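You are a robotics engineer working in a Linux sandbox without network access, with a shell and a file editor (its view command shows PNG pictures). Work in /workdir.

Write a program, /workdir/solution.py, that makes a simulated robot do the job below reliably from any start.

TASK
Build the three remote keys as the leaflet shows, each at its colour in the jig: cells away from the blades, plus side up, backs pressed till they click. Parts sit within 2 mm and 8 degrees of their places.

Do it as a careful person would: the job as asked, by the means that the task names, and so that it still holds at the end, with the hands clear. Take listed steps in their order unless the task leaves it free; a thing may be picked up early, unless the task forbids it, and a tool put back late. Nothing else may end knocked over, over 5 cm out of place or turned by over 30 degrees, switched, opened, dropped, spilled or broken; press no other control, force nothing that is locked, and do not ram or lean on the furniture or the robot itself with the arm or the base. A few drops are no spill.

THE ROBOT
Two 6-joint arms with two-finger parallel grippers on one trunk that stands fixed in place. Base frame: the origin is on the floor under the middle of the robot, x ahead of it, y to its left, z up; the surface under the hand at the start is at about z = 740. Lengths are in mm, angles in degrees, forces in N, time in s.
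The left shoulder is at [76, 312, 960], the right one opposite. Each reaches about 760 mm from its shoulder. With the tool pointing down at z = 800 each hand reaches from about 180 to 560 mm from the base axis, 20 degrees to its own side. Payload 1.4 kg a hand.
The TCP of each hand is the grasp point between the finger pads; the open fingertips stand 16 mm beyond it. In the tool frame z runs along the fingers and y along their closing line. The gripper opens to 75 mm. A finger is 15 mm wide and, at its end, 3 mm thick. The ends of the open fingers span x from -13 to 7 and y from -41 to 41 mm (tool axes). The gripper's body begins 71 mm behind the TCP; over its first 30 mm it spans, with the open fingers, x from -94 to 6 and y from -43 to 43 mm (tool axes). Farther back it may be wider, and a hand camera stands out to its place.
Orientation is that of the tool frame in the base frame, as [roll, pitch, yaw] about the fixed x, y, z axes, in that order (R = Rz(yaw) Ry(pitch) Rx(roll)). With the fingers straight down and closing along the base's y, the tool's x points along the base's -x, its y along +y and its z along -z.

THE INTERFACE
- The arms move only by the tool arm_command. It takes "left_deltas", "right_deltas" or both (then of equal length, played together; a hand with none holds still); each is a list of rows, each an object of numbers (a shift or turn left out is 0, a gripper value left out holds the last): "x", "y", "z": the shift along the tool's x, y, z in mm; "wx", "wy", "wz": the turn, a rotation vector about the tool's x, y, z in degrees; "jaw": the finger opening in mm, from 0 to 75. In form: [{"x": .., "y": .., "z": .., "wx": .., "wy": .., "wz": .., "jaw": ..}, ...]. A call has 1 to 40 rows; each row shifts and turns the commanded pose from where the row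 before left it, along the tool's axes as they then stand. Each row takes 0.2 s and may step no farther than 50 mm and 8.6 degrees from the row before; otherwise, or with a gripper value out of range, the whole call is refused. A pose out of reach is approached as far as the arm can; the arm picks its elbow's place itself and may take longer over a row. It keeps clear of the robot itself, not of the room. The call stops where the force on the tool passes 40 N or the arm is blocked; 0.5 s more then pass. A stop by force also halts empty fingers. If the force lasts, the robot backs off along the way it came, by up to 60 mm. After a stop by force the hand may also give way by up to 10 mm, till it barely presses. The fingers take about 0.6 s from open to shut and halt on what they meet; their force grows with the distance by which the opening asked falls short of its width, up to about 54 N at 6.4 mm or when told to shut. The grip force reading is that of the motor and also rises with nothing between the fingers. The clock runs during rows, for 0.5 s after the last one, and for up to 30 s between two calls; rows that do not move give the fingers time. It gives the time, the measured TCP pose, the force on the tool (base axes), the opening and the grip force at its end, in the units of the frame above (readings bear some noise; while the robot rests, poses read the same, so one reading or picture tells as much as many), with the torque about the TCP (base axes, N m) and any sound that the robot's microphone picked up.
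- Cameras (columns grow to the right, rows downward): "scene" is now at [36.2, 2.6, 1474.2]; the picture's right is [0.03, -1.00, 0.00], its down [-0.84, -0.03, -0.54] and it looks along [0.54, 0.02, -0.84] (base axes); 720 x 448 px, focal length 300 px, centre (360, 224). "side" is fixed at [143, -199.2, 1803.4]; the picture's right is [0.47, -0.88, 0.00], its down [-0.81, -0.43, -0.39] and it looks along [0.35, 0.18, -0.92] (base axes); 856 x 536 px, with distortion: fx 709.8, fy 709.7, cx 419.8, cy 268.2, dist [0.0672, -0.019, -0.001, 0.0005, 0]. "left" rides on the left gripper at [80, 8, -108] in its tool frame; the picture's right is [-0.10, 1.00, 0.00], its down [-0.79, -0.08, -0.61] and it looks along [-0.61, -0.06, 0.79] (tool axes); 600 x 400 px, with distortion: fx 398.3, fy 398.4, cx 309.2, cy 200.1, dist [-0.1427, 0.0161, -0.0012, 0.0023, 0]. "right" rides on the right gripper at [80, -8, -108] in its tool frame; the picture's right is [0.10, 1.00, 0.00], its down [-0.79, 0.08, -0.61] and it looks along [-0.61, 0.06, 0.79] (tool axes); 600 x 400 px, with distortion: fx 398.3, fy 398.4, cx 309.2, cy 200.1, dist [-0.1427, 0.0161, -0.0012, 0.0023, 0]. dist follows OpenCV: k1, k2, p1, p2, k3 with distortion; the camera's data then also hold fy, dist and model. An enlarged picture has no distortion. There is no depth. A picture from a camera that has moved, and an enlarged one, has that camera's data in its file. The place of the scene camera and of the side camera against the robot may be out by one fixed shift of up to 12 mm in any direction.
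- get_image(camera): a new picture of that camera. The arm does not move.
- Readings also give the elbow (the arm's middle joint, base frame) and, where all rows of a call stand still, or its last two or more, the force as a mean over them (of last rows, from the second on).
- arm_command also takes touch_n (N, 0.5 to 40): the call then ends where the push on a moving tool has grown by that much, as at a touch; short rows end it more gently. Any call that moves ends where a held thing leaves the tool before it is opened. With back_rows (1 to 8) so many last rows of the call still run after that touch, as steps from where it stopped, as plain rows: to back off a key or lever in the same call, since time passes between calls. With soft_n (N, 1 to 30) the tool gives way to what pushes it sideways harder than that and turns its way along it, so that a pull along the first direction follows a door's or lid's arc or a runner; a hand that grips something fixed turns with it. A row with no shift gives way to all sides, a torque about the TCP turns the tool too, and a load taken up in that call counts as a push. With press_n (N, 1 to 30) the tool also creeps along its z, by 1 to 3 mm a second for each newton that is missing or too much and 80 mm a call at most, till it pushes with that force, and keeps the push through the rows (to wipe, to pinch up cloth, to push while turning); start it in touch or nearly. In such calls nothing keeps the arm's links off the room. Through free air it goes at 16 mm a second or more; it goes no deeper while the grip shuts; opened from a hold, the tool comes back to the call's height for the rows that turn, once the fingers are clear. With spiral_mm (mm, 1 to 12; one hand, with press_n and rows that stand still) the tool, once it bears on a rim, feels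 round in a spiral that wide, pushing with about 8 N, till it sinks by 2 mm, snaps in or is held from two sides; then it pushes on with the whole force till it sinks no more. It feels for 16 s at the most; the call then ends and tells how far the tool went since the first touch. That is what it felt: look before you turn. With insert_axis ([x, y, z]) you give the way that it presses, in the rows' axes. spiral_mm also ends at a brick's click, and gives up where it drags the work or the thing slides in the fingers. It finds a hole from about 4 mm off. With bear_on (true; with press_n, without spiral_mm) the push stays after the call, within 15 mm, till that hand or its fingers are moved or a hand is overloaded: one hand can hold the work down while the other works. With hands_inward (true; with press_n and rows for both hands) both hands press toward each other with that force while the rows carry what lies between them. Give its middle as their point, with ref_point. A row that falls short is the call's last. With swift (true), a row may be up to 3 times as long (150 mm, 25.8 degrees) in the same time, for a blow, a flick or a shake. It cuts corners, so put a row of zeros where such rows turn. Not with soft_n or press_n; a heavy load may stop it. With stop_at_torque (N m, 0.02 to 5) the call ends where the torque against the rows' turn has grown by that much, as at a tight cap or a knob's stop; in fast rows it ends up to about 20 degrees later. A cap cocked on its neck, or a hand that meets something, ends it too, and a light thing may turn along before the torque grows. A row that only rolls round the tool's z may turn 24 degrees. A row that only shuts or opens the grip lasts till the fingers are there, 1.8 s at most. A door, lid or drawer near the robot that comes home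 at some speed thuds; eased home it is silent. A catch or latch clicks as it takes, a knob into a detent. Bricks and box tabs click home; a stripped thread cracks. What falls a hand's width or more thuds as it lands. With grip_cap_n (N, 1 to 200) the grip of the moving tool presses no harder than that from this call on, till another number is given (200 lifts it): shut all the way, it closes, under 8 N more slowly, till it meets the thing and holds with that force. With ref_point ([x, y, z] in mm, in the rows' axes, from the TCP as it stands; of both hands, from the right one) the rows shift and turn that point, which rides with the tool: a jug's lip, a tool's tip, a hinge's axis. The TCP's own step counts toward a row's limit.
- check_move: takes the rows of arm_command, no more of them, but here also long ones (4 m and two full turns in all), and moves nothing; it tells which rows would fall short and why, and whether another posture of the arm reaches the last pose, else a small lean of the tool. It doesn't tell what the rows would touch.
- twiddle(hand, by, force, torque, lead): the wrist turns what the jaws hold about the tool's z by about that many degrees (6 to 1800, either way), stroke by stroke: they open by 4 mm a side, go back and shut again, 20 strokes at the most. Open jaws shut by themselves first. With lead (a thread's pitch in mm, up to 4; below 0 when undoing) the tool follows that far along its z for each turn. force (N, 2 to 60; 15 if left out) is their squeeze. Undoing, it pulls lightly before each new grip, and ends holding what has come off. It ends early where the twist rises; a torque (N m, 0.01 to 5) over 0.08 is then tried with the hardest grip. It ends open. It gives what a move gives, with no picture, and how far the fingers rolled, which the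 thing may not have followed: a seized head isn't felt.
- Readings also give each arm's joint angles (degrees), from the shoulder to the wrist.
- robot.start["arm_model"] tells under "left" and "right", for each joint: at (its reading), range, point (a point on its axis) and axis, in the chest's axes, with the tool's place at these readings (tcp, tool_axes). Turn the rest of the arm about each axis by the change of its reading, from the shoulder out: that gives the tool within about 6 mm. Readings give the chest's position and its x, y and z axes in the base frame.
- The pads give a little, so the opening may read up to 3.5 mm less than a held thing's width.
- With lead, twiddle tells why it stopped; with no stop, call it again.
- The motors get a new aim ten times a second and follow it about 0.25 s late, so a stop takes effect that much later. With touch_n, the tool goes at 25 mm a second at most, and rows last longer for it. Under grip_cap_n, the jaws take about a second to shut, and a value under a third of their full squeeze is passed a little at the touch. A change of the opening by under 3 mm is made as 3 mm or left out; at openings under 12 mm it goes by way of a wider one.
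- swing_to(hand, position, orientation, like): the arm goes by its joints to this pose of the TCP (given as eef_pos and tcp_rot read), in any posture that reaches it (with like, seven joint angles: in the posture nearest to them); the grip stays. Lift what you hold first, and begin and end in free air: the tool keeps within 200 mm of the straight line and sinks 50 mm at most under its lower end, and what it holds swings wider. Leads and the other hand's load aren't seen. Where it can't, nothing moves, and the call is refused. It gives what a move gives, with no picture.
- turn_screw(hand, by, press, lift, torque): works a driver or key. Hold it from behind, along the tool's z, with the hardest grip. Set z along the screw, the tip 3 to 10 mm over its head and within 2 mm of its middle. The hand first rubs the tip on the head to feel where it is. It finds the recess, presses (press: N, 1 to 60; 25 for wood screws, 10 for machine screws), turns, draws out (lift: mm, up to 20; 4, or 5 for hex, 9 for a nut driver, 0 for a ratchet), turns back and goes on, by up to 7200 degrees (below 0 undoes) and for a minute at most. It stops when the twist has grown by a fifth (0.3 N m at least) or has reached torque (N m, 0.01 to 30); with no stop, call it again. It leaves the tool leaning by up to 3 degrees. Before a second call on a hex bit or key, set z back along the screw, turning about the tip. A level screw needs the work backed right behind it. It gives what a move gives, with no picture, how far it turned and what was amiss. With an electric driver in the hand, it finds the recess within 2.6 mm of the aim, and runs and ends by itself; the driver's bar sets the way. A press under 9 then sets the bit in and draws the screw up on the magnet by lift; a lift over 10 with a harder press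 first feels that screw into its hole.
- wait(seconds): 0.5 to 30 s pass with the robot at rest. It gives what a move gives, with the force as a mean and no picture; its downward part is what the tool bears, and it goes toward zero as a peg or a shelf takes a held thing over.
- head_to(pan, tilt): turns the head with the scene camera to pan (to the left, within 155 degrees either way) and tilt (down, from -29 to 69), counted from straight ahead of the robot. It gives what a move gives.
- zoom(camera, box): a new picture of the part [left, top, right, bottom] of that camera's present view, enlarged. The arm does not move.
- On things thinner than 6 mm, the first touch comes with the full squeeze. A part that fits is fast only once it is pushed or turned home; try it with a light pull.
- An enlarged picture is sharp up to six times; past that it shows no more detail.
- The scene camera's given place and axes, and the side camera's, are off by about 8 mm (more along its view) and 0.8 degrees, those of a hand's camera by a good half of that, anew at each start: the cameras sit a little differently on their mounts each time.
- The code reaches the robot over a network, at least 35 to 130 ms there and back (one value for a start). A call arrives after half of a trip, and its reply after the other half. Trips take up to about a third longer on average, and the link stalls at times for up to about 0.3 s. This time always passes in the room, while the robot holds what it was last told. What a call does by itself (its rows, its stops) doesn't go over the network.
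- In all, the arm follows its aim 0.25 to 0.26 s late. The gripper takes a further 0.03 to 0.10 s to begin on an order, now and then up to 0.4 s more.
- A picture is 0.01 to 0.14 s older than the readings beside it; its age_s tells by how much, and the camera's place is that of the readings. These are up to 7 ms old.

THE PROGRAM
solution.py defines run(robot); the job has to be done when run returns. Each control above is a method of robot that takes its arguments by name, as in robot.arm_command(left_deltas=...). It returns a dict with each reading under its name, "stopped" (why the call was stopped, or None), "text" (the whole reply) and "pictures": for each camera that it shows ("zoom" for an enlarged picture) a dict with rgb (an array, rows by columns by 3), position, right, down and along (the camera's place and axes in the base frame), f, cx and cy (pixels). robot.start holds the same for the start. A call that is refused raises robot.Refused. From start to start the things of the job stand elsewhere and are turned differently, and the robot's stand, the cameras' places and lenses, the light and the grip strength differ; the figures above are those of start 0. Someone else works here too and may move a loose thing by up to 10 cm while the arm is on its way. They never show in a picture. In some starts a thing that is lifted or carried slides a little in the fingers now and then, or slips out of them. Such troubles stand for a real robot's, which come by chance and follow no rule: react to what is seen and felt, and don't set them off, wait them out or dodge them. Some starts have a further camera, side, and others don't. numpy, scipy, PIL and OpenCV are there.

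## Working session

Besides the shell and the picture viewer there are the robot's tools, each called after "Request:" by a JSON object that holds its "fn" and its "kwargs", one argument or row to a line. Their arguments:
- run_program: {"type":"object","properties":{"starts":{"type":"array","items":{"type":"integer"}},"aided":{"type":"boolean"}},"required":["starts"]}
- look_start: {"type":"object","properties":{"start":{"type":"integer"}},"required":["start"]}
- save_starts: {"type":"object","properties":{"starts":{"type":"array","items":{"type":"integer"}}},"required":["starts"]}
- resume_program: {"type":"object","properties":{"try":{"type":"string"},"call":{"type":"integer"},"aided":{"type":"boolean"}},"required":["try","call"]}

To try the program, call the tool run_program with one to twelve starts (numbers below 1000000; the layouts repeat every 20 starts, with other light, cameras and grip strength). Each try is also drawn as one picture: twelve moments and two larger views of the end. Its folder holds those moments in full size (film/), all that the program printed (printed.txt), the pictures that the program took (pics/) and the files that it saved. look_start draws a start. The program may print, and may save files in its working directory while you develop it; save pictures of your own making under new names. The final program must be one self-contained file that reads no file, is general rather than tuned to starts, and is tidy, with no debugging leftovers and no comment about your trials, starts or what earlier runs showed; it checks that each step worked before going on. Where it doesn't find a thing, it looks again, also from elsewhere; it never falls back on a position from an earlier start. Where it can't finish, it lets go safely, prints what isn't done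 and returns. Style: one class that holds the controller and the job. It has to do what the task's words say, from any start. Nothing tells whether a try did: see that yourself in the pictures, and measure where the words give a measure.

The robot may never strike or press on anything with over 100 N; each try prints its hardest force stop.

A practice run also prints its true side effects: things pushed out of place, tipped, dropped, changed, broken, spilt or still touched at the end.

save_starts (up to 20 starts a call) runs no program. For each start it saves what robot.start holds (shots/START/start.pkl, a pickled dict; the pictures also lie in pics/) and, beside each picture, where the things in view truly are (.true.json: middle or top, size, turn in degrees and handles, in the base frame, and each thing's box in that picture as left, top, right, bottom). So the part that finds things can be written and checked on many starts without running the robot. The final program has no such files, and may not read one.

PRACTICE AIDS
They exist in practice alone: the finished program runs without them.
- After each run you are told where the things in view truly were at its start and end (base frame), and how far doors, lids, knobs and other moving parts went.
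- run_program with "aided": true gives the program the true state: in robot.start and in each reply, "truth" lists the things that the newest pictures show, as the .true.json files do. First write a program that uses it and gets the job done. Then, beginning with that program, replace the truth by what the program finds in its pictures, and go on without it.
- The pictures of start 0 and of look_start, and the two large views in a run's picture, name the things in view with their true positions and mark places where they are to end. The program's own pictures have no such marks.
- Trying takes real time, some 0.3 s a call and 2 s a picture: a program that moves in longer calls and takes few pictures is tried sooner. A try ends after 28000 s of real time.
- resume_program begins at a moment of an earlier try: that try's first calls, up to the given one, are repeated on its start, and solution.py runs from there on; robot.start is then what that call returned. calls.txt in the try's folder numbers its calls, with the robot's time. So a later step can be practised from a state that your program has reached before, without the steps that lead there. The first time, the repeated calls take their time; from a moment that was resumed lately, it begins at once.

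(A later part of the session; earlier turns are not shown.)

```bash
cd /workdir && cat src/e_arm.py src/f_move.py
```

```text
    # ------------------------------------------------------------ where a hand truly is

    def new_arm(self, hand):
        """An arm's state. Its bias tells how the true pose differs from the one that is read."""
        motors = self.motors(hand)
        return SimpleNamespace(hand=hand, aim=motors, motors=motors, slack=np.zeros(6), lag=JOINT_LAG.copy(),
                               jaw=self.reading[hand + "_opening"], mount=None, part=None, hold=None, width=0,
                               bias=np.zeros(len(BIAS_SIZES)), doubt=np.diag(BIAS_SIZES ** 2), looked_at=None)

    def motors(self, hand):
        """The angles that the motors read, made finer by the reading of the TCP."""
        q = np.delete(self.reading[hand + "_joint angles"], 2).astype(float)
        pose = forward(hand, q)
        rates = pose[:3, :3] @ jacobian(hand, q)[:3]
        miss = self.reading[hand + "_eef_pos"] - pose[:3, 3]
        return q + rates.T @ np.linalg.solve(rates @ rates.T + 4 * np.eye(3), miss)

    def listen(self, reply):
        """Keeps track of whether a back has last snapped on or popped off."""
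        heard = str(reply.get("heard"))
        if "snap" in heard or "pop" in heard:
            self.clicked = heard.rfind("snap") > heard.rfind("pop")

    def note(self, reply):
        """Takes in the readings of a move."""
        self.reading = reply
        self.listen(reply)
        for arm in self.arms.values():
            motors = self.motors(arm.hand)
            arm.slack, arm.motors = np.clip(arm.slack + motors - arm.motors, -JOINT_PLAY, JOINT_PLAY), motors

    def joints(self, arm):
        """The angles of the links, which trail their motors."""
        return arm.motors - arm.slack - JOINT_FLEX * (arm.aim - arm.motors)

    def tool(self, arm, q=None, bias=None):
        """The true pose of the fingers at joint angles q (by default those of now)."""
        q = self.joints(arm) if q is None else q
        zero, stand, wrist, play, sag = np.split(arm.bias if bias is None else bias, [6, 12, 18, 24])
        droop = np.r_[0, sag * np.sin(np.radians(np.cumsum(q[1:4]))), 0, 0]
        return (frame(500, 0, TABLE) @ twist(stand) @ frame(-500, 0, -TABLE)
                @ forward(arm.hand, q + zero + droop) @ twist(wrist + play))

    def gripper(self, arm, pose):
        return SimpleNamespace(shape=gripper_shape(max(self.reading[arm.hand + "_opening"], 0)), pose=pose)

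    def find_fingers(self, arm, picture):
        """Measures where the hand's camera sits against the fingers."""
        read = frame(*self.reading[arm.hand + "_eef_pos"], *self.reading[arm.hand + "_tcp_rot"])
        view = make_view(picture, inv(read) @ camera_pose(picture), self.gains[arm.hand])
        fingers = self.gripper(arm, None)
        draws = twist(self.rng.normal(size=(12000, 6)) * [8, 7, 8, 0, 0, 0])
        if match(view, fingers, [], draws, np.array([8, 8, 8, 0.2, 0.2, 0.2]), 2) > 0.7:
            arm.mount = inv(fingers.pose) @ view.camera

    def locate_hand(self, arm, picture):
        """Fits the hand's camera to the things that it shows, and learns the arm's bias from that."""
        q = self.joints(arm)
        if arm.looked_at is not None:
            keep = np.ones(len(BIAS_SIZES))
            keep[18:24] = 0.9 * np.exp(-norm(q - arm.looked_at) / 40)
            arm.bias = arm.bias * keep
            arm.doubt = arm.doubt * np.outer(keep, keep) + np.diag(BIAS_SIZES ** 2 * (1 - keep ** 2))
        arm.looked_at = q
        tool = self.tool(arm, q)
        rates = np.array([offset(tool, self.tool(arm, q, arm.bias + 0.01 * e)) / 0.01
                          for e in np.eye(len(BIAS_SIZES))]).T
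        doubt = rates @ arm.doubt @ rates.T
        spread = np.linalg.cholesky(doubt)
        view = make_view(picture, tool @ arm.mount, self.gains[arm.hand])
        around = [thing for thing in self.things() if thing is not arm.part]

        def blockers():
            now = view.camera @ inv(arm.mount)
            held = [SimpleNamespace(shape=arm.part.shape, pose=now @ arm.hold)] if arm.part else []
            return [self.gripper(arm, now)] + held

        def attempt(start):
            view.camera = start @ arm.mount
            copies = [SimpleNamespace(**vars(thing)) for thing in around]
            marks = [copy for copy, edges in zip(copies, seen) if len(edges) > 8]
            others = copies + blockers()
            information = refine(view, marks, [mark.spread / 4 for mark in marks], others, start, spread,
                                 (8, 5, 3, 2, 2))
            shares, counts = np.array([agreement(view, mark, others) for mark in marks]).T
            return shares @ counts, counts.sum(), information, view.camera

        seen = [seen_edges(view, thing, around + blockers()) if thing.spread is not FREE else [] for thing in around]
        view.located = False
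        if max(map(len, seen)) < 20:
            return view
        tries = [attempt(tool)]
        if tries[0][0] < 0.7 * tries[0][1]:
            edges = np.vstack([np.c_[apply(thing.pose, e[:, :3]), e[:, 3:6] @ thing.pose[:3, :3].T, e[:, 6:9],
                                     0 * e[:, 9], e[:, 10]] for thing, e in zip(around, seen) if len(e)])
            draws = np.zeros((1, 6))
            for scale, level in ((1.3, 8), (0.3, 4)):
                draws = np.resize(draws, (6000, 6)) + scale * self.rng.normal(size=(6000, 6)) @ spread.T
                draws = draws[best_guesses(view, edges, inv(tool @ twist(draws) @ arm.mount), level, 4, 150)]
            tries += [attempt(tool @ twist(draw)) for draw in draws]
        hits, count, information, camera = max(tries, key=lambda result: result[0])
        view.located = hits > max(0.4 * count, 20)
        view.share = hits / max(count, 1), count, len(tries)  #D
        if view.located:
            gain = arm.doubt @ rates.T
            for _ in range(3):
                arm.bias = arm.bias + gain @ np.linalg.solve(doubt, offset(self.tool(arm, q), camera @ inv(arm.mount)))
            arm.doubt = arm.doubt - gain @ information @ inv(np.eye(6) + doubt @ information) @ gain.T
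        view.camera = self.tool(arm, q) @ arm.mount
        return view

    def look(self, arm, part=None, colour=None):
        """Takes a picture with the hand's camera: finds the hand, its hold, a loose part and a key in it."""
        reply = self.robot.get_image(camera=arm.hand)
        self.listen(reply)
        picture = reply["pictures"][arm.hand]
        if arm.part:
            self.check_hold(arm, picture)
        view = self.locate_hand(arm, picture)
        tool = self.tool(arm)
        if arm.part:
            arm.part.pose = tool @ arm.hold
        view.others = self.things() + [self.gripper(arm, tool)]
        if colour and view.located:
            self.follow(view, self.built[colour])
        if part and not self.track(view, part, (tool @ TIP)[2] < top_of(part)[2] + 8):
            self.phantoms.append((part.kind, part.last))
            raise RuntimeError(f"a {part.kind} is not where it was")
        return view

    def upper_side(self, arm, view, cell):
        """Tells the cell's plus side from its blank minus side by the print, in an enlarged picture."""
        middle, half = project(view, apply(inv(view.camera), top_of(cell)))[0], view.size / 9
        middle = np.clip(middle, half, view.size - half)
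        picture = self.robot.zoom(camera=arm.hand, box=np.r_[middle - half, middle + half].tolist())["pictures"]["zoom"]
        close = make_view(picture, view.camera, self.gains[arm.hand])
        self.log("INK %.3f o%.2f" % (ink(close, cell), openness(close, cell.pose)), [t["tilt"] for t in sorted(self.robot.truth or [], key=lambda t: norm(t["centre"] - cell.pose[:3, 3]) if "cell" in t["name"] else 1e9)[:1]]); self.zooms[self.robot.n] = picture, view.camera, self.gains[arm.hand], cell.pose  #D
        return PLUS_UP if ink(close, cell) > 0.05 else MINUS_UP

    def holds(self, arm):
        return (-2.6 < self.reading[arm.hand + "_opening"] - arm.width < 1.5
                and self.reading[arm.hand + "_gripper_force"] > 4)

    def check_hold(self, arm, picture):
        """Measures how the part sits in the fingers, unless it is seen edge-on."""
        if not self.holds(arm):
            raise RuntimeError(f"a {arm.part.kind} has left the fingers")
        view, fingers = make_view(picture, arm.mount, self.gains[arm.hand]), [self.gripper(arm, np.eye(4))]
        small = arm.part.kind == "cell"
        if openness(view, arm.hold) < (0.3 if small else 0.1):
            return
        held = SimpleNamespace(shape=dim_shape(arm.part), pose=arm.hold)
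        refine(view, [held], [HELD / 6], fingers, reaches=(3, 2, 2))
        share, arm.hold = agreement(view, held, fingers)[0], held.pose
        if share < 0.85:
            poses = arm.hold @ twist(self.rng.normal(size=(3000, 6)) * HELD * (2 if share < 0.5 else 0.7))
            spread, margin = (HELD / 2, 0.2) if small else (HELD, 0.06)
            if match(view, held, fingers, poses, spread, 2, 3) > max(share + margin, 0.45):
                arm.hold = held.pose
        held.pose = arm.hold; view.share = agreement(view, held, fingers)[0]; self.held_view = view, held, fingers  #D

    def calibrate(self, arm):
        """Shows the fingers to the hand's camera against the jig, and finds the hand for the first time."""
        for x in (25, 5, 45, -15):
            spot = (self.jig.pose @ [x, -40 * MIRROR[arm.hand], 0, 1])[:3]
            poses = [pointing_down(*spot, bearing(arm.hand, spot), tilt) @ frame(95, 0, -135)
                     for tilt in (8, 15, 22, 28)]
            self.travel(arm, min(poses, key=lambda pose: self.strain(arm, pose)), 70)
            picture = self.robot.get_image(camera=arm.hand)["pictures"][arm.hand]
            self.find_fingers(arm, picture)
            view = None if arm.mount is None else self.locate_hand(arm, picture)
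            if view and view.located:
                self.balance(arm.hand, view, [self.gripper(arm, self.tool(arm))])
                return
        raise RuntimeError(f"the {arm.hand} hand's camera can't be placed")

    # ------------------------------------------------------------ moving

    def solve(self, arm, goal):
        """Joint angles that put the fingers truly at the goal, or None."""
        q = inverse(arm.hand, goal @ frame(z=-25))
        q = inverse(arm.hand, goal) if q is None else q
        for _ in range(3):
            if q is not None:
                q = inverse(arm.hand, goal @ inv(self.tool(arm, q)) @ forward(arm.hand, q))
        return q

    def reach(self, arm, goal):
        q = self.solve(arm, goal)
        if q is None or q[2] < 22:
            raise RuntimeError("a pose is out of reach")
        return q

    def send(self, arm, path, jaw=None, jaw_row=0):
        """Leads the arm's aim through the given joint angles, a row for each."""
        rows = []
        for q in path:
            q = arm.aim if q is None else np.clip(q, JOINT_RANGE[:, 0] + [1, 1, 17, 1, 1, 1], JOINT_RANGE[:, 1] - 1)
            step = offset(forward(arm.hand, arm.aim), forward(arm.hand, q))
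            count = int(max(norm(step[:3]) / 45, norm(step[3:]) / 8)) + 1
            stages = [twist(step * i / count) for i in range(count + 1)]
            rows += [dict(zip(("x", "y", "z", "wx", "wy", "wz"), offset(a, b).round(6).tolist()))
                     for a, b in zip(stages, stages[1:])]
            arm.aim = q
        if jaw is not None:
            rows[jaw_row]["jaw"] = arm.jaw = float(np.clip(jaw, 0, 75))
        for first in range(0, len(rows), 40):
            self.note(self.robot.arm_command(**{arm.hand + "_deltas": rows[first:first + 40]}))
            if arm.part:
                arm.part.pose = self.tool(arm, arm.motors - arm.slack) @ arm.hold
            reason = self.reading["stopped"]
            if reason:
                self.back_off(arm)
                raise RuntimeError(reason)

    def back_off(self, arm):
        """After a stop the arms' aims are unknown: lifts the hand into free air and sets them anew."""
        for _ in range(3):
            pose = forward(arm.hand, arm.motors)
            step = offset(pose, above(pose, (pose @ TIP)[2] + 40))[:3] / 5
            self.note(self.robot.arm_command(**{arm.hand + "_deltas": [dict(zip("xyz", step.tolist()))] * 5}))
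            if all([self.reset_aim(each) for each in self.arms.values()]):
                return

    def reset_aim(self, arm):
        arm.aim = arm.motors
        pose = forward(arm.hand, arm.aim)
        angles = Rotation.from_matrix(pose[:3, :3]).as_euler("xyz", degrees=True)
        try:
            self.note(self.robot.swing_to(hand=arm.hand, position=pose[:3, 3].tolist(), orientation=angles.tolist()))
        except self.robot.Refused:
            return False
        return not self.reading["stopped"]

    def lead(self, arm, way):
        """How far beyond its goal each joint is aimed, to get there against its friction."""
        return arm.lag.mean(0) + np.clip(way / JOINT_STEP, -1, 1) * (arm.lag[1] - arm.lag[0]) / 2

    def glide(self, arm, goals, pace=20, jaw=None, jaw_row=0):
        """Moves through the poses without dipping between them, at so many mm a row."""
        path, start = [], self.joints(arm)
        for goal in goals:
            end = self.reach(arm, goal)
            first, last = forward(arm.hand, start), forward(arm.hand, end)
            count = int(max(norm((last - first)[:3, 3]) / pace, abs(end - start).max() / 5)) + 1
            lead = self.lead(arm, end - start)
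            for share in np.arange(1, count + 1) / count:
                q = start + share * (end - start)
                pose = forward(arm.hand, q)
                level = inverse(arm.hand, frame(z=first[2, 3] + share * (last - first)[2, 3] - pose[2, 3]) @ pose)
                path.append((q if level is None else level) + lead)
            start = end
        self.send(arm, path, jaw, jaw_row)

    def rise(self, arm):
        """Lifts the hand to the height at which it clears everything on the table."""
        tool = self.tool(arm)
        if (tool @ TIP)[2] < CARRY_HEIGHT - 8:
            stages = [frame(z=9) @ tool, above(frame(z=9) @ tool)]
            self.glide(arm, [stage for stage in stages if self.solve(arm, stage) is not None]
                       or [above(tool @ frame(z=-30))], 6)

    def travel(self, arm, goal, jaw=None):
        for other in self.arms.values():
            if other is not arm:
                self.park(other)
        self.rise(arm)
        self.glide(arm, [goal], 20 if arm.part else 35, jaw)

    def park(self, arm):
        m = MIRROR[arm.hand]
        goal = pointing_down(250, -420 * m, 960, -30 * m)
        if norm(offset(self.tool(arm), goal)) > 40:
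            self.rise(arm)
            self.glide(arm, [goal], 40)

    def set_jaw(self, arm, opening):
        self.send(arm, [None] * 3, opening)

    def servo(self, arm, goal, tolerance, point=TIP, calls=20):
        """Works the joints against their friction till a point of the tool is as it would be at the goal.

        The tolerance is given along and about the room's axes. Returns the number of moves made.
        """
        def error(pose):
            turn = Rotation.from_matrix(goal[:3, :3] @ pose[:3, :3].T).as_rotvec(degrees=True)
            return np.r_[((goal - pose) @ point)[:3], turn] / tolerance

        moved = np.ones(6, bool)
        for call in range(calls):
            q, aim = self.joints(arm), arm.aim
            miss = error(self.tool(arm, q))
            if abs(miss).max() < 1:
                return call
            if abs(self.reach(arm, goal) - q).max() > 3 or norm(miss[:3] * tolerance[:3]) > 12:
                self.glide(arm, [goal], 6)
                continue
            rates = np.array([(miss - error(self.tool(arm, q + 0.01 * e))) / 0.01 for e in np.eye(6)]).T
            free = np.ones(6)
            for j in (1, 2, 4, 5, 3, 0):
                used = rates * free
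                way = np.linalg.solve(used.T @ used + 0.01 * np.eye(6), used.T @ miss)
                free[j] = abs(way[j]) > JOINT_STEP[j] * self.rng.uniform(0.3, 0.7)
            sign = np.sign(way) * free
            lead = np.where(sign > 0, arm.lag[1], arm.lag[0]) + np.clip(way, -3, 3)
            lead = np.where(~moved & (sign * (aim - q - lead) > -0.1), aim - q + sign * 0.15, lead)
            middle, half = arm.lag.mean(0), np.maximum(arm.lag[1] - arm.lag[0], 0) / 2
            lead = np.where(free, lead, np.clip(aim - q, middle - 0.7 * half, middle + 0.7 * half))
            self.send(arm, [q + lead])
            now = self.joints(arm)
            moved = sign * (now - q) > 0.4 * JOINT_STEP
            for j in np.flatnonzero(moved):
                side = int(sign[j] > 0)
                arm.lag[side, j] += 0.3 * np.clip(q[j] + lead[j] - now[j] - arm.lag[side, j], -0.5, 0.5)
            arm.lag = np.clip(arm.lag, JOINT_LAG - 0.6, JOINT_LAG + 0.6)
        return calls

    def push(self, arm, force, point=TIP, goal=None):
        """Leads the aim so far beyond a pose (by default that of now) that a point of the tool exerts this force."""
        q = self.joints(arm)
        tool = self.tool(arm, q)
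        way = np.zeros(6) if goal is None else self.reach(arm, goal) - q
        levers = np.array([((self.tool(arm, q + 0.01 * e) - tool) @ point)[:3] for e in np.eye(6)]) / np.radians(10)
        aim = q + way + self.lead(arm, way) + np.degrees(levers @ force / JOINT_STIFFNESS)
        self.send(arm, np.linspace(arm.aim, aim, 4 + int(abs(aim - arm.aim).max() / 4))[1:])
```

```bash
cd /workdir && cat src/h_job.py src/z_run.py
```

```text
    # ------------------------------------------------------------ handling the parts

    def pick(self, part, seat):
        """Picks the part up. Returns the arm, and the turn by which it can go straight to its seat."""
        if slope(part.pose) > 25:
            self.inspect(part)
        for _ in range(4):
            _, arm, grasp, turn = self.plan(part, seat)
            if arm is None or sum(norm(miss[:3, 3] - top_of(part)) < 35 for miss in self.misses) > 2:
                self.misses = []
                self.inspect(part)
                self.drag(part)
                continue
            self.travel(arm, above(frame(z=5) @ part.pose @ grasp.pose), max(grasp.opening, 45))
            before, form = part.pose, part.shape
            view = self.look(arm, part)
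            if part.kind == "cell" and slope(part.pose) < 25:
                part.shape = self.upper_side(arm, view, part)
            if part.shape is not form:
                part.spread = FREE
                self.look(arm, part)
            elif norm(offset(before, part.pose)) < 12:
                break
        else:
            raise RuntimeError(f"a {part.kind} can't be gripped where it lies")
        self.glide(arm, [frame(z=15) @ part.pose @ grasp.pose], 10, grasp.opening)
        self.look(arm, part)
        side = min((grasp.opening - grasp.width) / 4, 1.2)
        self.servo(arm, frame(z=8) @ part.pose @ grasp.pose, [1.5, 1.5, 2, 2, 2, 2])
        self.look(arm, part)
        if norm(offset(before, part.pose)) > 20:
            raise RuntimeError(f"a {part.kind} has moved")
        for slack in (1, 1.3, 1.6):
            if not self.servo(arm, part.pose @ grasp.pose, slack * np.array([side, side, 0.6, 1.2, 2, 2]), calls=12):
                break
            self.look(arm, part)
        tool, arm.width = self.tool(arm), grasp.width
        self.set_jaw(arm, grasp.width - (5.5 if part.kind == "board" else 3.5))
        if not self.holds(arm):
            part.spread = FREE
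            self.misses.append(tool)
            self.set_jaw(arm, grasp.opening + 3)
            raise RuntimeError(f"the fingers have missed a {part.kind}")
        middle = inv(tool) @ part.pose @ [grasp.x, 0, 0, 1]
        arm.part, arm.hold = part, frame(y=-middle[1]) @ inv(tool) @ part.pose
        self.rise(arm)
        self.look(arm)
        return arm, turn

    def bring(self, arm, colour, place, tolerance, rounds, calls):
        """Moves the held part to that place against its seat, till a new picture finds it there."""
        for i in range(rounds):
            goal = self.seat_of(arm.part.kind, colour) @ place @ inv(arm.hold)
            if not self.servo(arm, goal, (1 + 0.15 * i) * np.array(tolerance), arm.hold[:, 3], calls):
                break
            self.look(arm, colour=colour)

    def tuck_in(self, arm, colour, turn):
        """Dips one corner of the held part into its seat, and draws it against the walls there."""
        m, shallow = MIRROR[arm.hand], arm.part.kind == "back"
        lean = 0.9 if shallow else 1.3
        slant = frame(roll=2 * lean * m, pitch=-lean) @ frame(yaw=turn)
        self.bring(arm, colour, frame(0.9, 0.9 * m, MOUTH + 3.5) @ slant, [0.8, 0.8, 1.5, 1, 0.7, 0.6], 4, 12)
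        self.bring(arm, colour, frame(0.9, 0.9 * m, MOUTH) @ slant, [1.5, 1.5, 1.3, 2, 2, 2], 1, 3)
        seat, point = self.seat_of(arm.part.kind, colour), arm.hold[:, 3]
        corner, place = seat @ frame(-1.8, -1.8 * m, 1.2), inv(seat) @ self.tool(arm) @ point
        for pull in np.arange(0.5, 3, 0.4):
            self.push(arm, seat[:3, :3] @ [-pull, -m * pull, -3], point, corner @ slant @ inv(arm.hold))
            before, place = place, inv(seat) @ self.tool(arm) @ point
            short, still = max(place[0], m * place[1]), norm(place - before) < 0.4
            if (still and pull > 1.5 and short < 0) if shallow else place[2] < 2 and (still or short < -0.5):
                break
        self.log("tucked %.1f" % pull, fm(place[:3]))  #D
        if shallow:
            self.push(arm, seat[:3, :3] @ [-1, -m, -5], point, corner @ frame(yaw=turn) @ inv(arm.hold))

    def press(self, arm, point, limit):
        """Presses a back down, harder and harder till it clicks."""
        for force in range(8, limit + 1, 3):
            if self.clicked:
                break
            self.push(arm, [0, 0, -force], point)
        self.log("pressed", force - 3 * self.clicked, fm(self.reading[arm.hand + "_ft_force"]))  #D

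    def snap_on(self, arm, colour, turn):
        """Sets the held back on its shell and presses it home, anew if there is no click."""
        self.clicked = False
        for limit in (23, 26, 29, 32):
            self.tuck_in(arm, colour, turn)
            self.set_jaw(arm, arm.width - 8)
            self.press(arm, arm.hold[:, 3], limit)
            self.push(arm, [0, 0, -2], arm.hold[:, 3])
            self.look(arm)
            if self.clicked:
                return
            self.glide(arm, [frame(z=25) @ self.tool(arm)], 6)
            self.check_seat(arm, colour)
        raise RuntimeError(f"the {colour} back doesn't click")

    def let_go(self, arm, gap):
        part, arm.part = arm.part, None
        part.pose, part.spread = self.tool(arm) @ arm.hold, FREE
        self.set_jaw(arm, arm.width + gap)
        if self.reading[arm.hand + "_opening"] < arm.width + 0.3:
            self.set_jaw(arm, arm.width + gap + 3)
        self.rise(arm)

    def free_places(self, part):
        """Places on the table in front of the jig where no other part lies."""
        taken = [other.last if other.pose is None else top_of(other) for other in self.parts if other is not part]
        places = [(self.jig.pose @ [-160 if part.kind == "shell" else -135, y - self.jig.pose[1, 3], 0, 1])[:2]
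                  for y in range(-150, 151, 50)]
        return [place for place in places if all(norm(place - spot[:2]) > 95 for spot in taken if spot is not None)]

    def turn_over(self, arm):
        """Stands the held cell on edge and lets it go on the move; a second pass tips it if it still stands."""
        cell, best = arm.part, (np.inf, None)
        for place in self.free_places(cell):
            for yaw in (-90, -60, 60, 90):
                ends = [frame(*place, TABLE + 15, yaw=yaw) @ pointing_down(way, 0, 0, 0, TURNING_TILTS[1])
                        @ frame(z=-TIP[2]) for way in (45, -50)]
                cost = sum(self.strain(arm, end) + self.crowding(end, 30, cell) for end in ends) + 0.1 * abs(place[1])
                best = min(best, (cost, place, ends), key=lambda option: option[0])
        if best[1] is None:
            raise RuntimeError("there is no place to turn a cell over")
        _, place, (start, end) = best
        self.travel(arm, above(start))
        self.look(arm)
        self.servo(arm, start, [6, 6, 2, 3, 3, 5], calls=6)
        arm.part, cell.shape, cell.pose, cell.last = None, PLUS_UP, None, np.r_[place, TABLE + CELL_TOP]
        self.glide(arm, [end], 25, 32, 2)
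        self.travel(arm, above(start), 6)
        self.servo(arm, frame(z=-2) @ start, [3, 3, 2, 3, 3, 5], calls=6)
        self.glide(arm, [frame(z=-2) @ end], 12)
        if not self.search(cell, False):
            raise RuntimeError("a cell was lost in turning it over")

    def set_down(self, arm, seat):
        """Lays the held part flat on a free place in front of the jig, to be gripped anew."""
        part, options = arm.part, []
        for x, y in self.free_places(part):
            for turn in range(-180, 180, 15):
                wrong = {"cell": 0, "back": 90 - abs(abs(turn) - 90)}.get(part.kind, abs(turn))
                flat = frame(x, y, TABLE, yaw=heading(seat) + turn) @ inv(arm.hold)
                for lean in (0, -12, 12, -24, 24):
                    tool = flat @ frame(z=16, pitch=lean) @ frame(z=-16)
                    options.append((0.3 * wrong + 2 * abs(lean) + 0.1 * abs(y - 0.5 * seat[1, 3]), tool))
        best = np.inf, None
        for cost, tool in sorted(options, key=lambda option: option[0]):
            cost += 0.5 * self.strain(arm, tool) if cost < best[0] else 0
            cost += self.crowding(frame(z=5) @ tool, arm.width, part) if cost < best[0] else 0
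            best = min(best, (cost, tool), key=lambda option: option[0])
        if best[1] is None:
            raise RuntimeError("there is no place to set a part down")
        goal = best[1] @ arm.hold
        self.travel(arm, above(frame(z=10) @ best[1]))
        for height, tolerance in ((12, [4, 4, 3, 3, 3, 4]), (0, [4, 4, 0.8, 1.5, 1.5, 4])):
            self.look(arm)
            tool = goal @ inv(arm.hold)
            lowest = np.vstack([apply(goal, rim_of(part)), fingertips(tool, arm.width)])[:, 2].min()
            self.servo(arm, frame(z=TABLE + height - lowest) @ tool, tolerance, arm.hold[:, 3], 6)
        self.let_go(arm, 8)
        part.pose = frame(*part.pose[:2, 3], TABLE, yaw=heading(part.pose))
        self.inspect(part)

    def seat_of(self, kind, colour):
        """The pose that a part has in the finished key."""
        built = self.built[colour]
        if kind == "shell":
            return self.nests[colour]
        if kind == "cell":
            return built["board"].pose @ frame(HOLDER_X, 0, BOARD_TOP)
        return built["shell"].pose @ frame(z=SHELL_FLOOR if kind == "board" else SHELL_RIM - BACK_LIP)

    def fetch(self, part, colour):
        """Gets the part into a hand that can take it to its seat, and takes it above that.

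        Fingers that reach below a back's edge would catch the shell, so such a back is gripped anew.
        """
        for tries in range(5):
            seat = self.seat_of(part.kind, colour)
            arm, turn = self.pick(part, seat)
            overhang = BACK_LIP - fingertips(inv(arm.hold), arm.width)[:, 2].min()
            if turn is None or (part.kind == "back" and overhang > 0.4 + 0.4 * tries):
                self.set_down(arm, seat)
            elif part.shape is MINUS_UP:
                self.turn_over(arm)
            else:
                self.travel(arm, above(frame(z=10) @ seat @ frame(yaw=turn) @ inv(arm.hold), CARRY_HEIGHT + 5))
                return arm, turn
        raise RuntimeError(f"no grasp takes a {part.kind} to its place")

    def check_seat(self, arm, colour):
        """Makes sure that what the held part goes into is still there."""
        view = self.look(arm, colour=colour)
        base = self.built[colour].get("board" if arm.part.kind == "cell" else "shell")
        if base and is_gone(view, base, view.others):
            self.lose(base)
            raise RuntimeError(f"the {base.kind} of the {colour} key has left its place")

    def insert(self, arm, colour, turn):
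        """Puts the held part into its seat and lets it go."""
        part = arm.part
        self.check_seat(arm, colour)
        self.glide(arm, [self.seat_of(part.kind, colour) @ frame(z=MOUTH + 10, yaw=turn) @ inv(arm.hold)], 10)
        self.look(arm, colour=colour)
        if part.kind == "cell":
            self.bring(arm, colour, frame(z=MOUTH + 2.9, yaw=turn), [0.35, 0.35, 1.3, 4, 4, 10], 5, 10)
        elif part.kind == "back":
            self.snap_on(arm, colour, turn)
        else:
            self.tuck_in(arm, colour, turn)
            self.push(arm, [0, 0, -0.5], arm.hold[:, 3])
        self.let_go(arm, RELEASE_GAPS[part.kind])

    def misfit(self, part, colour):
        """Shift and turn of a part against its seat."""
        step = inv(self.seat_of(part.kind, colour)) @ part.pose
        period = {"cell": 0.001, "back": 180}.get(part.kind, 360)
        return np.r_[step[:3, 3], (heading(step) + period / 2) % period - period / 2]

    def at_seat(self, part, colour):
        return part.shape is not MINUS_UP and np.all(abs(self.misfit(part, colour)) < 6)

    def view_from(self, arm, place, turn=0.0):
        """Takes the open hand to where its camera looks down on a place, turned aside by that angle."""
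        for backs in ((10, 45), (90,)):
            poses = [above(pointing_down(*place[:2], JIG_TOP, bearing(arm.hand, place), tilt) @ frame(yaw=-turn)
                           @ frame(back), CARRY_HEIGHT + 5 + 0.6 * tilt * abs(np.sin(np.radians(turn))))
                     for tilt in range(0, 50, 8) for back in backs]
            pose = min(poses, key=lambda pose: self.strain(arm, pose))
            if self.strain(arm, pose) < np.inf:
                self.travel(arm, pose, 75)
                return

    def inspect(self, part):
        """Looks at a loose part from near by; at a steep one from the side that its face is turned to."""
        arm = self.nearest_arm(top_of(part))
        x, y, _, _ = frame(yaw=-bearing(arm.hand, top_of(part))) @ part.pose[:, 2]
        self.view_from(arm, top_of(part), np.clip(np.degrees(np.arctan2(-y, 0.3 - x)), -75, 75))
        self.look(arm, part)

    def seated(self, arm, part, colour, lean):
        """Looks for a part at its seat, and tells whether it lies in it, leaning no more than that."""
        self.view_from(arm, self.seat_of(part.kind, colour)[:3, 3])
        part.spread = FREE
        view = self.look(arm, colour=colour)
        seat, others = self.seat_of(part.kind, colour), [other for other in view.others if other is not part]
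        flat, free = SimpleNamespace(**vars(part)), SimpleNamespace(**vars(part))
        draws = self.rng.normal(size=(4000, 6))
        share = match(view, flat, others, seat @ twist(draws[:300] * SEATED), SEATED, 2, 2)
        free_share = match(view, free, others, seat @ frame(z=1.5) @ twist(draws * ASKEW), ASKEW, 2, 4)
        self.log("SEATED?", part.kind, fm([*self.misfit(free, colour), slope(free.pose)]), "flat", fm(self.misfit(flat, colour)[[0, 1, 3]]), "%.2f %.2f" % (share, free_share))  #D
        level = share > free_share - 0.02 or (slope(free.pose) < lean and share > free_share - 0.35)
        sits = level and share > GOOD_MATCH and np.all(abs(self.misfit(flat, colour)) < [LEEWAY[part.kind]] * 3 + [3])
        if sits or free_share > GOOD_MATCH:
            part.pose, part.spread = (flat.pose, FLAT) if sits else (free.pose, SEEN)
        else:
            view = self.look(arm, part)
        if part.kind == "cell" and slope(part.pose) < 25:
            part.shape = self.upper_side(arm, view, part)
        if part.kind == "shell" and blade_vote(view, part, others) < -12:
            part.pose = part.pose @ frame(yaw=180)
        return sits and self.at_seat(part, colour)

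    def touch_pose(self, arm, spot):
        """The easiest pose in which the shut fingers rest on a spot. Rolled aside, they reach farther."""
        m, way = MIRROR[arm.hand], bearing(arm.hand, spot)
        plain, rolled = frame(-5.2, 0, -TIP[2]), frame(yaw=80 * m) @ frame(-5.2, 2.7 * m, -TIP[2])
        for grip, tilts in ((plain, np.linspace(8, 42, 9)), (rolled, (36, 39, 42)), (rolled, (45, 48))):
            pose = min((pointing_down(*spot[:3], way, tilt) @ grip for tilt in tilts),
                       key=lambda pose: self.strain(arm, pose))
            if self.strain(arm, pose) < np.inf:
                break
        return pose

    def touch(self, arm, spot):
        """Sets the shut fingers lightly on a spot, and returns their point of touch."""
        tool = self.touch_pose(arm, spot)
        point = inv(tool) @ spot
        self.travel(arm, above(frame(z=10) @ tool), 0)
        self.glide(arm, [frame(z=14) @ tool], 10)
        self.look(arm)
        self.servo(arm, frame(z=3) @ tool, [1.2, 1.2, 1.2, 3, 3, 5], point, 12)
        self.push(arm, [0, 0, -1], point, tool)
        self.push(arm, [0, 0, -4], point)
        return point

    def rub(self, arm, point, way):
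        """Draws the touching fingers that way, pulling harder while they stick."""
        along, start, pull = way / norm(way), self.tool(arm), 1.0
        gone = 0
        while gone < norm(way) and pull < 5:
            goal = frame(*along * (gone + np.clip((norm(way) - gone) / 3, 1, 6))) @ start
            self.push(arm, pull * along - [0, 0, 4], point, goal)
            before, gone = gone, ((self.tool(arm) - start) @ point)[:3] @ along
            pull += 0.4 * (gone < before + 1)

    def drag(self, part):
        """Slides a part that can't be gripped where it lies toward a place where it can."""
        pose, rim, options = part.pose, rim_of(part, 2.5), []
        others = [thing for thing in self.things() if thing is not part]
        overlap = max(max(depth_inside(other, apply(pose, rim)).max() for other in others), 0)
        for angle in range(0, 360, 45):
            for distance in (12, 25, 38, 50):
                way = (frame(yaw=angle) @ frame(distance))[:3, 3]
                part.pose = frame(*way) @ pose
                if any(depth_inside(other, apply(part.pose, rim)).max() > overlap + 0.5 for other in others):
                    break
                options.append((min(self.plan(part, None)[0], 500 + abs(part.pose[0, 3] - 380)) + 0.3 * distance, way))
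        part.pose = pose
        way = min(options, key=lambda option: option[0], default=(0, np.array([-10, 0, 0])))[1]
        ahead = np.clip(way @ pose[:3, :2], [-20, -6], [20, 6]) * (part.kind == "back")
        spot = pose @ frame(*ahead) @ [*part.shape.touch, 1]
        arm = self.nearest_arm(spot)
        try:
            point = self.touch(arm, spot)
        finally:
            self.lose(part)
            self.phantoms.append((part.kind, part.last))
        self.rub(arm, point, way)
        self.push(arm, [0, 0, 0])
        part.last = part.last + way
        if not self.search(part, False):
            raise RuntimeError(f"a {part.kind} was lost in dragging")

    def nudge(self, arm, part, colour, astray, force):
        """Rubs a part that has stuck on the rim of its seat toward that seat, and presses it down."""
        gap = (self.seat_of(part.kind, colour) - part.pose)[:2, 3]
        way = np.r_[gap + 10 * part.pose[:2, 2], 0] + 1e-6
        point = self.touch(arm, part.pose @ [*part.shape.touch, 1])
        if astray:
            self.rub(arm, point, way / norm(way) * (norm(gap) + (1 if part.kind == "cell" else 4)))
        self.push(arm, [0, 0, -force], point)
        if colour in self.closed:
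            self.press(arm, point, 26)
        self.log("rubbed", fm((inv(self.seat_of(part.kind, colour)) @ self.tool(arm) @ point)[:3]))  #D
        self.push(arm, [0, 0, 0])

    def nearest_arm(self, place):
        return self.arms["left" if place[1] > 0 else "right"]

    def prepare(self):
        self.note(self.robot.head_to(pan=0, tilt=57))
        self.survey()
        for arm in self.arms.values():
            self.calibrate(arm)

    def loose_parts(self):
        placed = [id(part) for key in self.built.values() for part in key.values()]
        return [part for part in self.parts if id(part) not in placed]

    def choose(self, kind, colour):
        """The loose part for this seat that is there already, or easiest to take there."""
        fitting = [part for part in self.loose_parts()
                   if part.kind == kind and (kind in ("board", "cell") or part.tint == colour)]
        for part in fitting:
            if part.pose is None:
                self.search(part, all(other.pose is None for other in fitting))
        known, seat = [part for part in fitting if part.pose is not None], self.seat_of(kind, colour)
        if not known:
            self.phantoms = []
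            raise RuntimeError(f"a {kind} is nowhere to be seen")
        return min(known, key=lambda part: 0 if self.at_seat(part, colour) else self.plan(part, seat)[0])

    def search(self, part, everywhere):
        """Looks for a part with the hands' cameras, where it is likely and then all over, till it is seen twice."""
        last, tray = part.last, self.fixtures[1 if part.kind in ("shell", "cell") else 2]
        likely = (tray.pose @ [60, 0, 0, 1] if last is None else last)[:2]
        views = [((fixture.pose @ [x, 0, 0, 1])[:2], 0) for x in (60, -60, 160) for fixture in self.fixtures]
        views += [((self.jig.pose @ [0, 130 * side, 0, 1])[:2], -60 * side) for side in (1, -1)]
        views.sort(key=lambda view: norm(view[0] - likely))
        for place, turn in [(likely, turn) for turn in (0, 50, -50)] + views * everywhere:
            arm = self.nearest_arm(place)
            self.view_from(arm, place, turn + self.rng.uniform(-15, 15))
            view = self.look(arm)
            if self.find(view, part, view.others) and self.attempt(self.inspect, part):
                return True
            part.pose, part.last = None, last
        return False

    def clear_way(self, part, colour):
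        """Moves other loose parts off the part's seat, and from where the fingers go beside it."""
        points = np.vstack([part.shape.edges[:, :3], np.array(outline(50, 56, 0, 3, "white"))[:, :3]])
        points = np.vstack([apply(self.seat_of(part.kind, colour) @ frame(z=z), points) for z in (0, 3, 6)])
        for other in self.loose_parts():
            if other is not part and other.pose is not None and depth_inside(other, points).max() > -2.5:
                arm, _ = self.pick(other, None)
                self.set_down(arm, self.jig.pose @ frame(y=-400 * MIRROR[arm.hand]))

    def settle(self, arm, part, colour):
        """Works on a part at its seat till it is seen to lie in it. A cell is pressed in any case."""
        small = part.kind == "cell"
        for nudges in range(5):
            lean = 4.5 + 0.7 * nudges if small else 90 if colour in self.closed else 1.5
            sits = self.seated(arm, part, colour, lean)
            if sits and (nudges or not small):
                self.built[colour][part.kind] = part
                return True
            if nudges == 4 or not self.at_seat(part, colour):
                return False
            self.nudge(arm, part, colour, not sits, 11 + 4 * nudges if small else 6)

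    def fit_part(self, kind, colour):
        """Puts a part of this kind into the key. Once the back has clicked, the key counts as one shell."""
        part = self.choose(kind, colour)
        if kind != "back" and self.at_seat(part, colour) and self.settle(self.nearest_arm(top_of(part)), part, colour):
            return
        self.clear_way(part, colour)
        arm, turn = self.fetch(part, colour)
        self.insert(arm, colour, turn)
        if kind == "back":
            if not self.clicked:
                raise RuntimeError(f"the {colour} back has come off again")
            key, self.built[colour] = self.built[colour], {}
            self.parts = [other for other in self.parts if id(other) not in map(id, (key["board"], key["cell"], part))]
            self.closed.add(colour)
            part = key["shell"]
            part.shape = key_shape(colour)
        if not self.settle(arm, part, colour):
            raise RuntimeError(f"the {part.kind} of the {colour} key doesn't go home")

    def recover(self):
        """Gets the hands empty after a step went wrong, and looks where everything is."""
        for arm in self.arms.values():
            if arm.part and not self.holds(arm):
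                self.lose(arm.part)
                arm.part.last[2] = JIG_TOP + SHELL_RIM
                arm.part = None
            if arm.part:
                self.set_down(arm, self.jig.pose)
        self.survey()

    def withdraw(self, arm):
        """Lays down what the hand still holds, right where it is, and takes the hand clear."""
        if arm.part:
            x, y, z = arm.part.pose[:3, 3]
            self.attempt(self.glide, arm, [frame(z=self.ground(x, y) + 3 - z) @ self.tool(arm)], 3)
            self.let_go(arm, 8)
        self.park(arm)

    def open_steps(self):
        return [(kind, colour) for kind in ORDER for colour in COLOURS
                if kind not in self.built[colour] and (kind == "shell" or colour not in self.closed)]

    def attempt(self, action, *arguments):
        """Runs an action, and tells whether it went through."""
        try:
            action(*arguments)
        except (RuntimeError, ValueError, self.robot.Refused) as trouble:
            print(f"{action.__name__}: {trouble}")
            return False
        return True

    def build(self):
        failures, given_up = dict.fromkeys(self.open_steps(), 0), set()
        ready = any(self.attempt(self.prepare) for _ in range(3))
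        while ready and (steps := [step for step in self.open_steps() if step[1] not in given_up]):
            if not self.attempt(self.fit_part, *steps[0]):
                failures[steps[0]] += 1
                if failures[steps[0]] == PATIENCE:
                    given_up.add(steps[0][1])
                ready = any(self.attempt(self.recover) for _ in range(PATIENCE))
            elif steps[0][0] not in dict(self.open_steps()):
                self.attempt(self.survey)
        for arm in self.arms.values():
            self.attempt(self.withdraw, arm)
        for kind, colour in self.open_steps():
            print(f"not done: the {kind} of the {colour} key")


def run(robot):
    KeyBuilder(robot).build()
```

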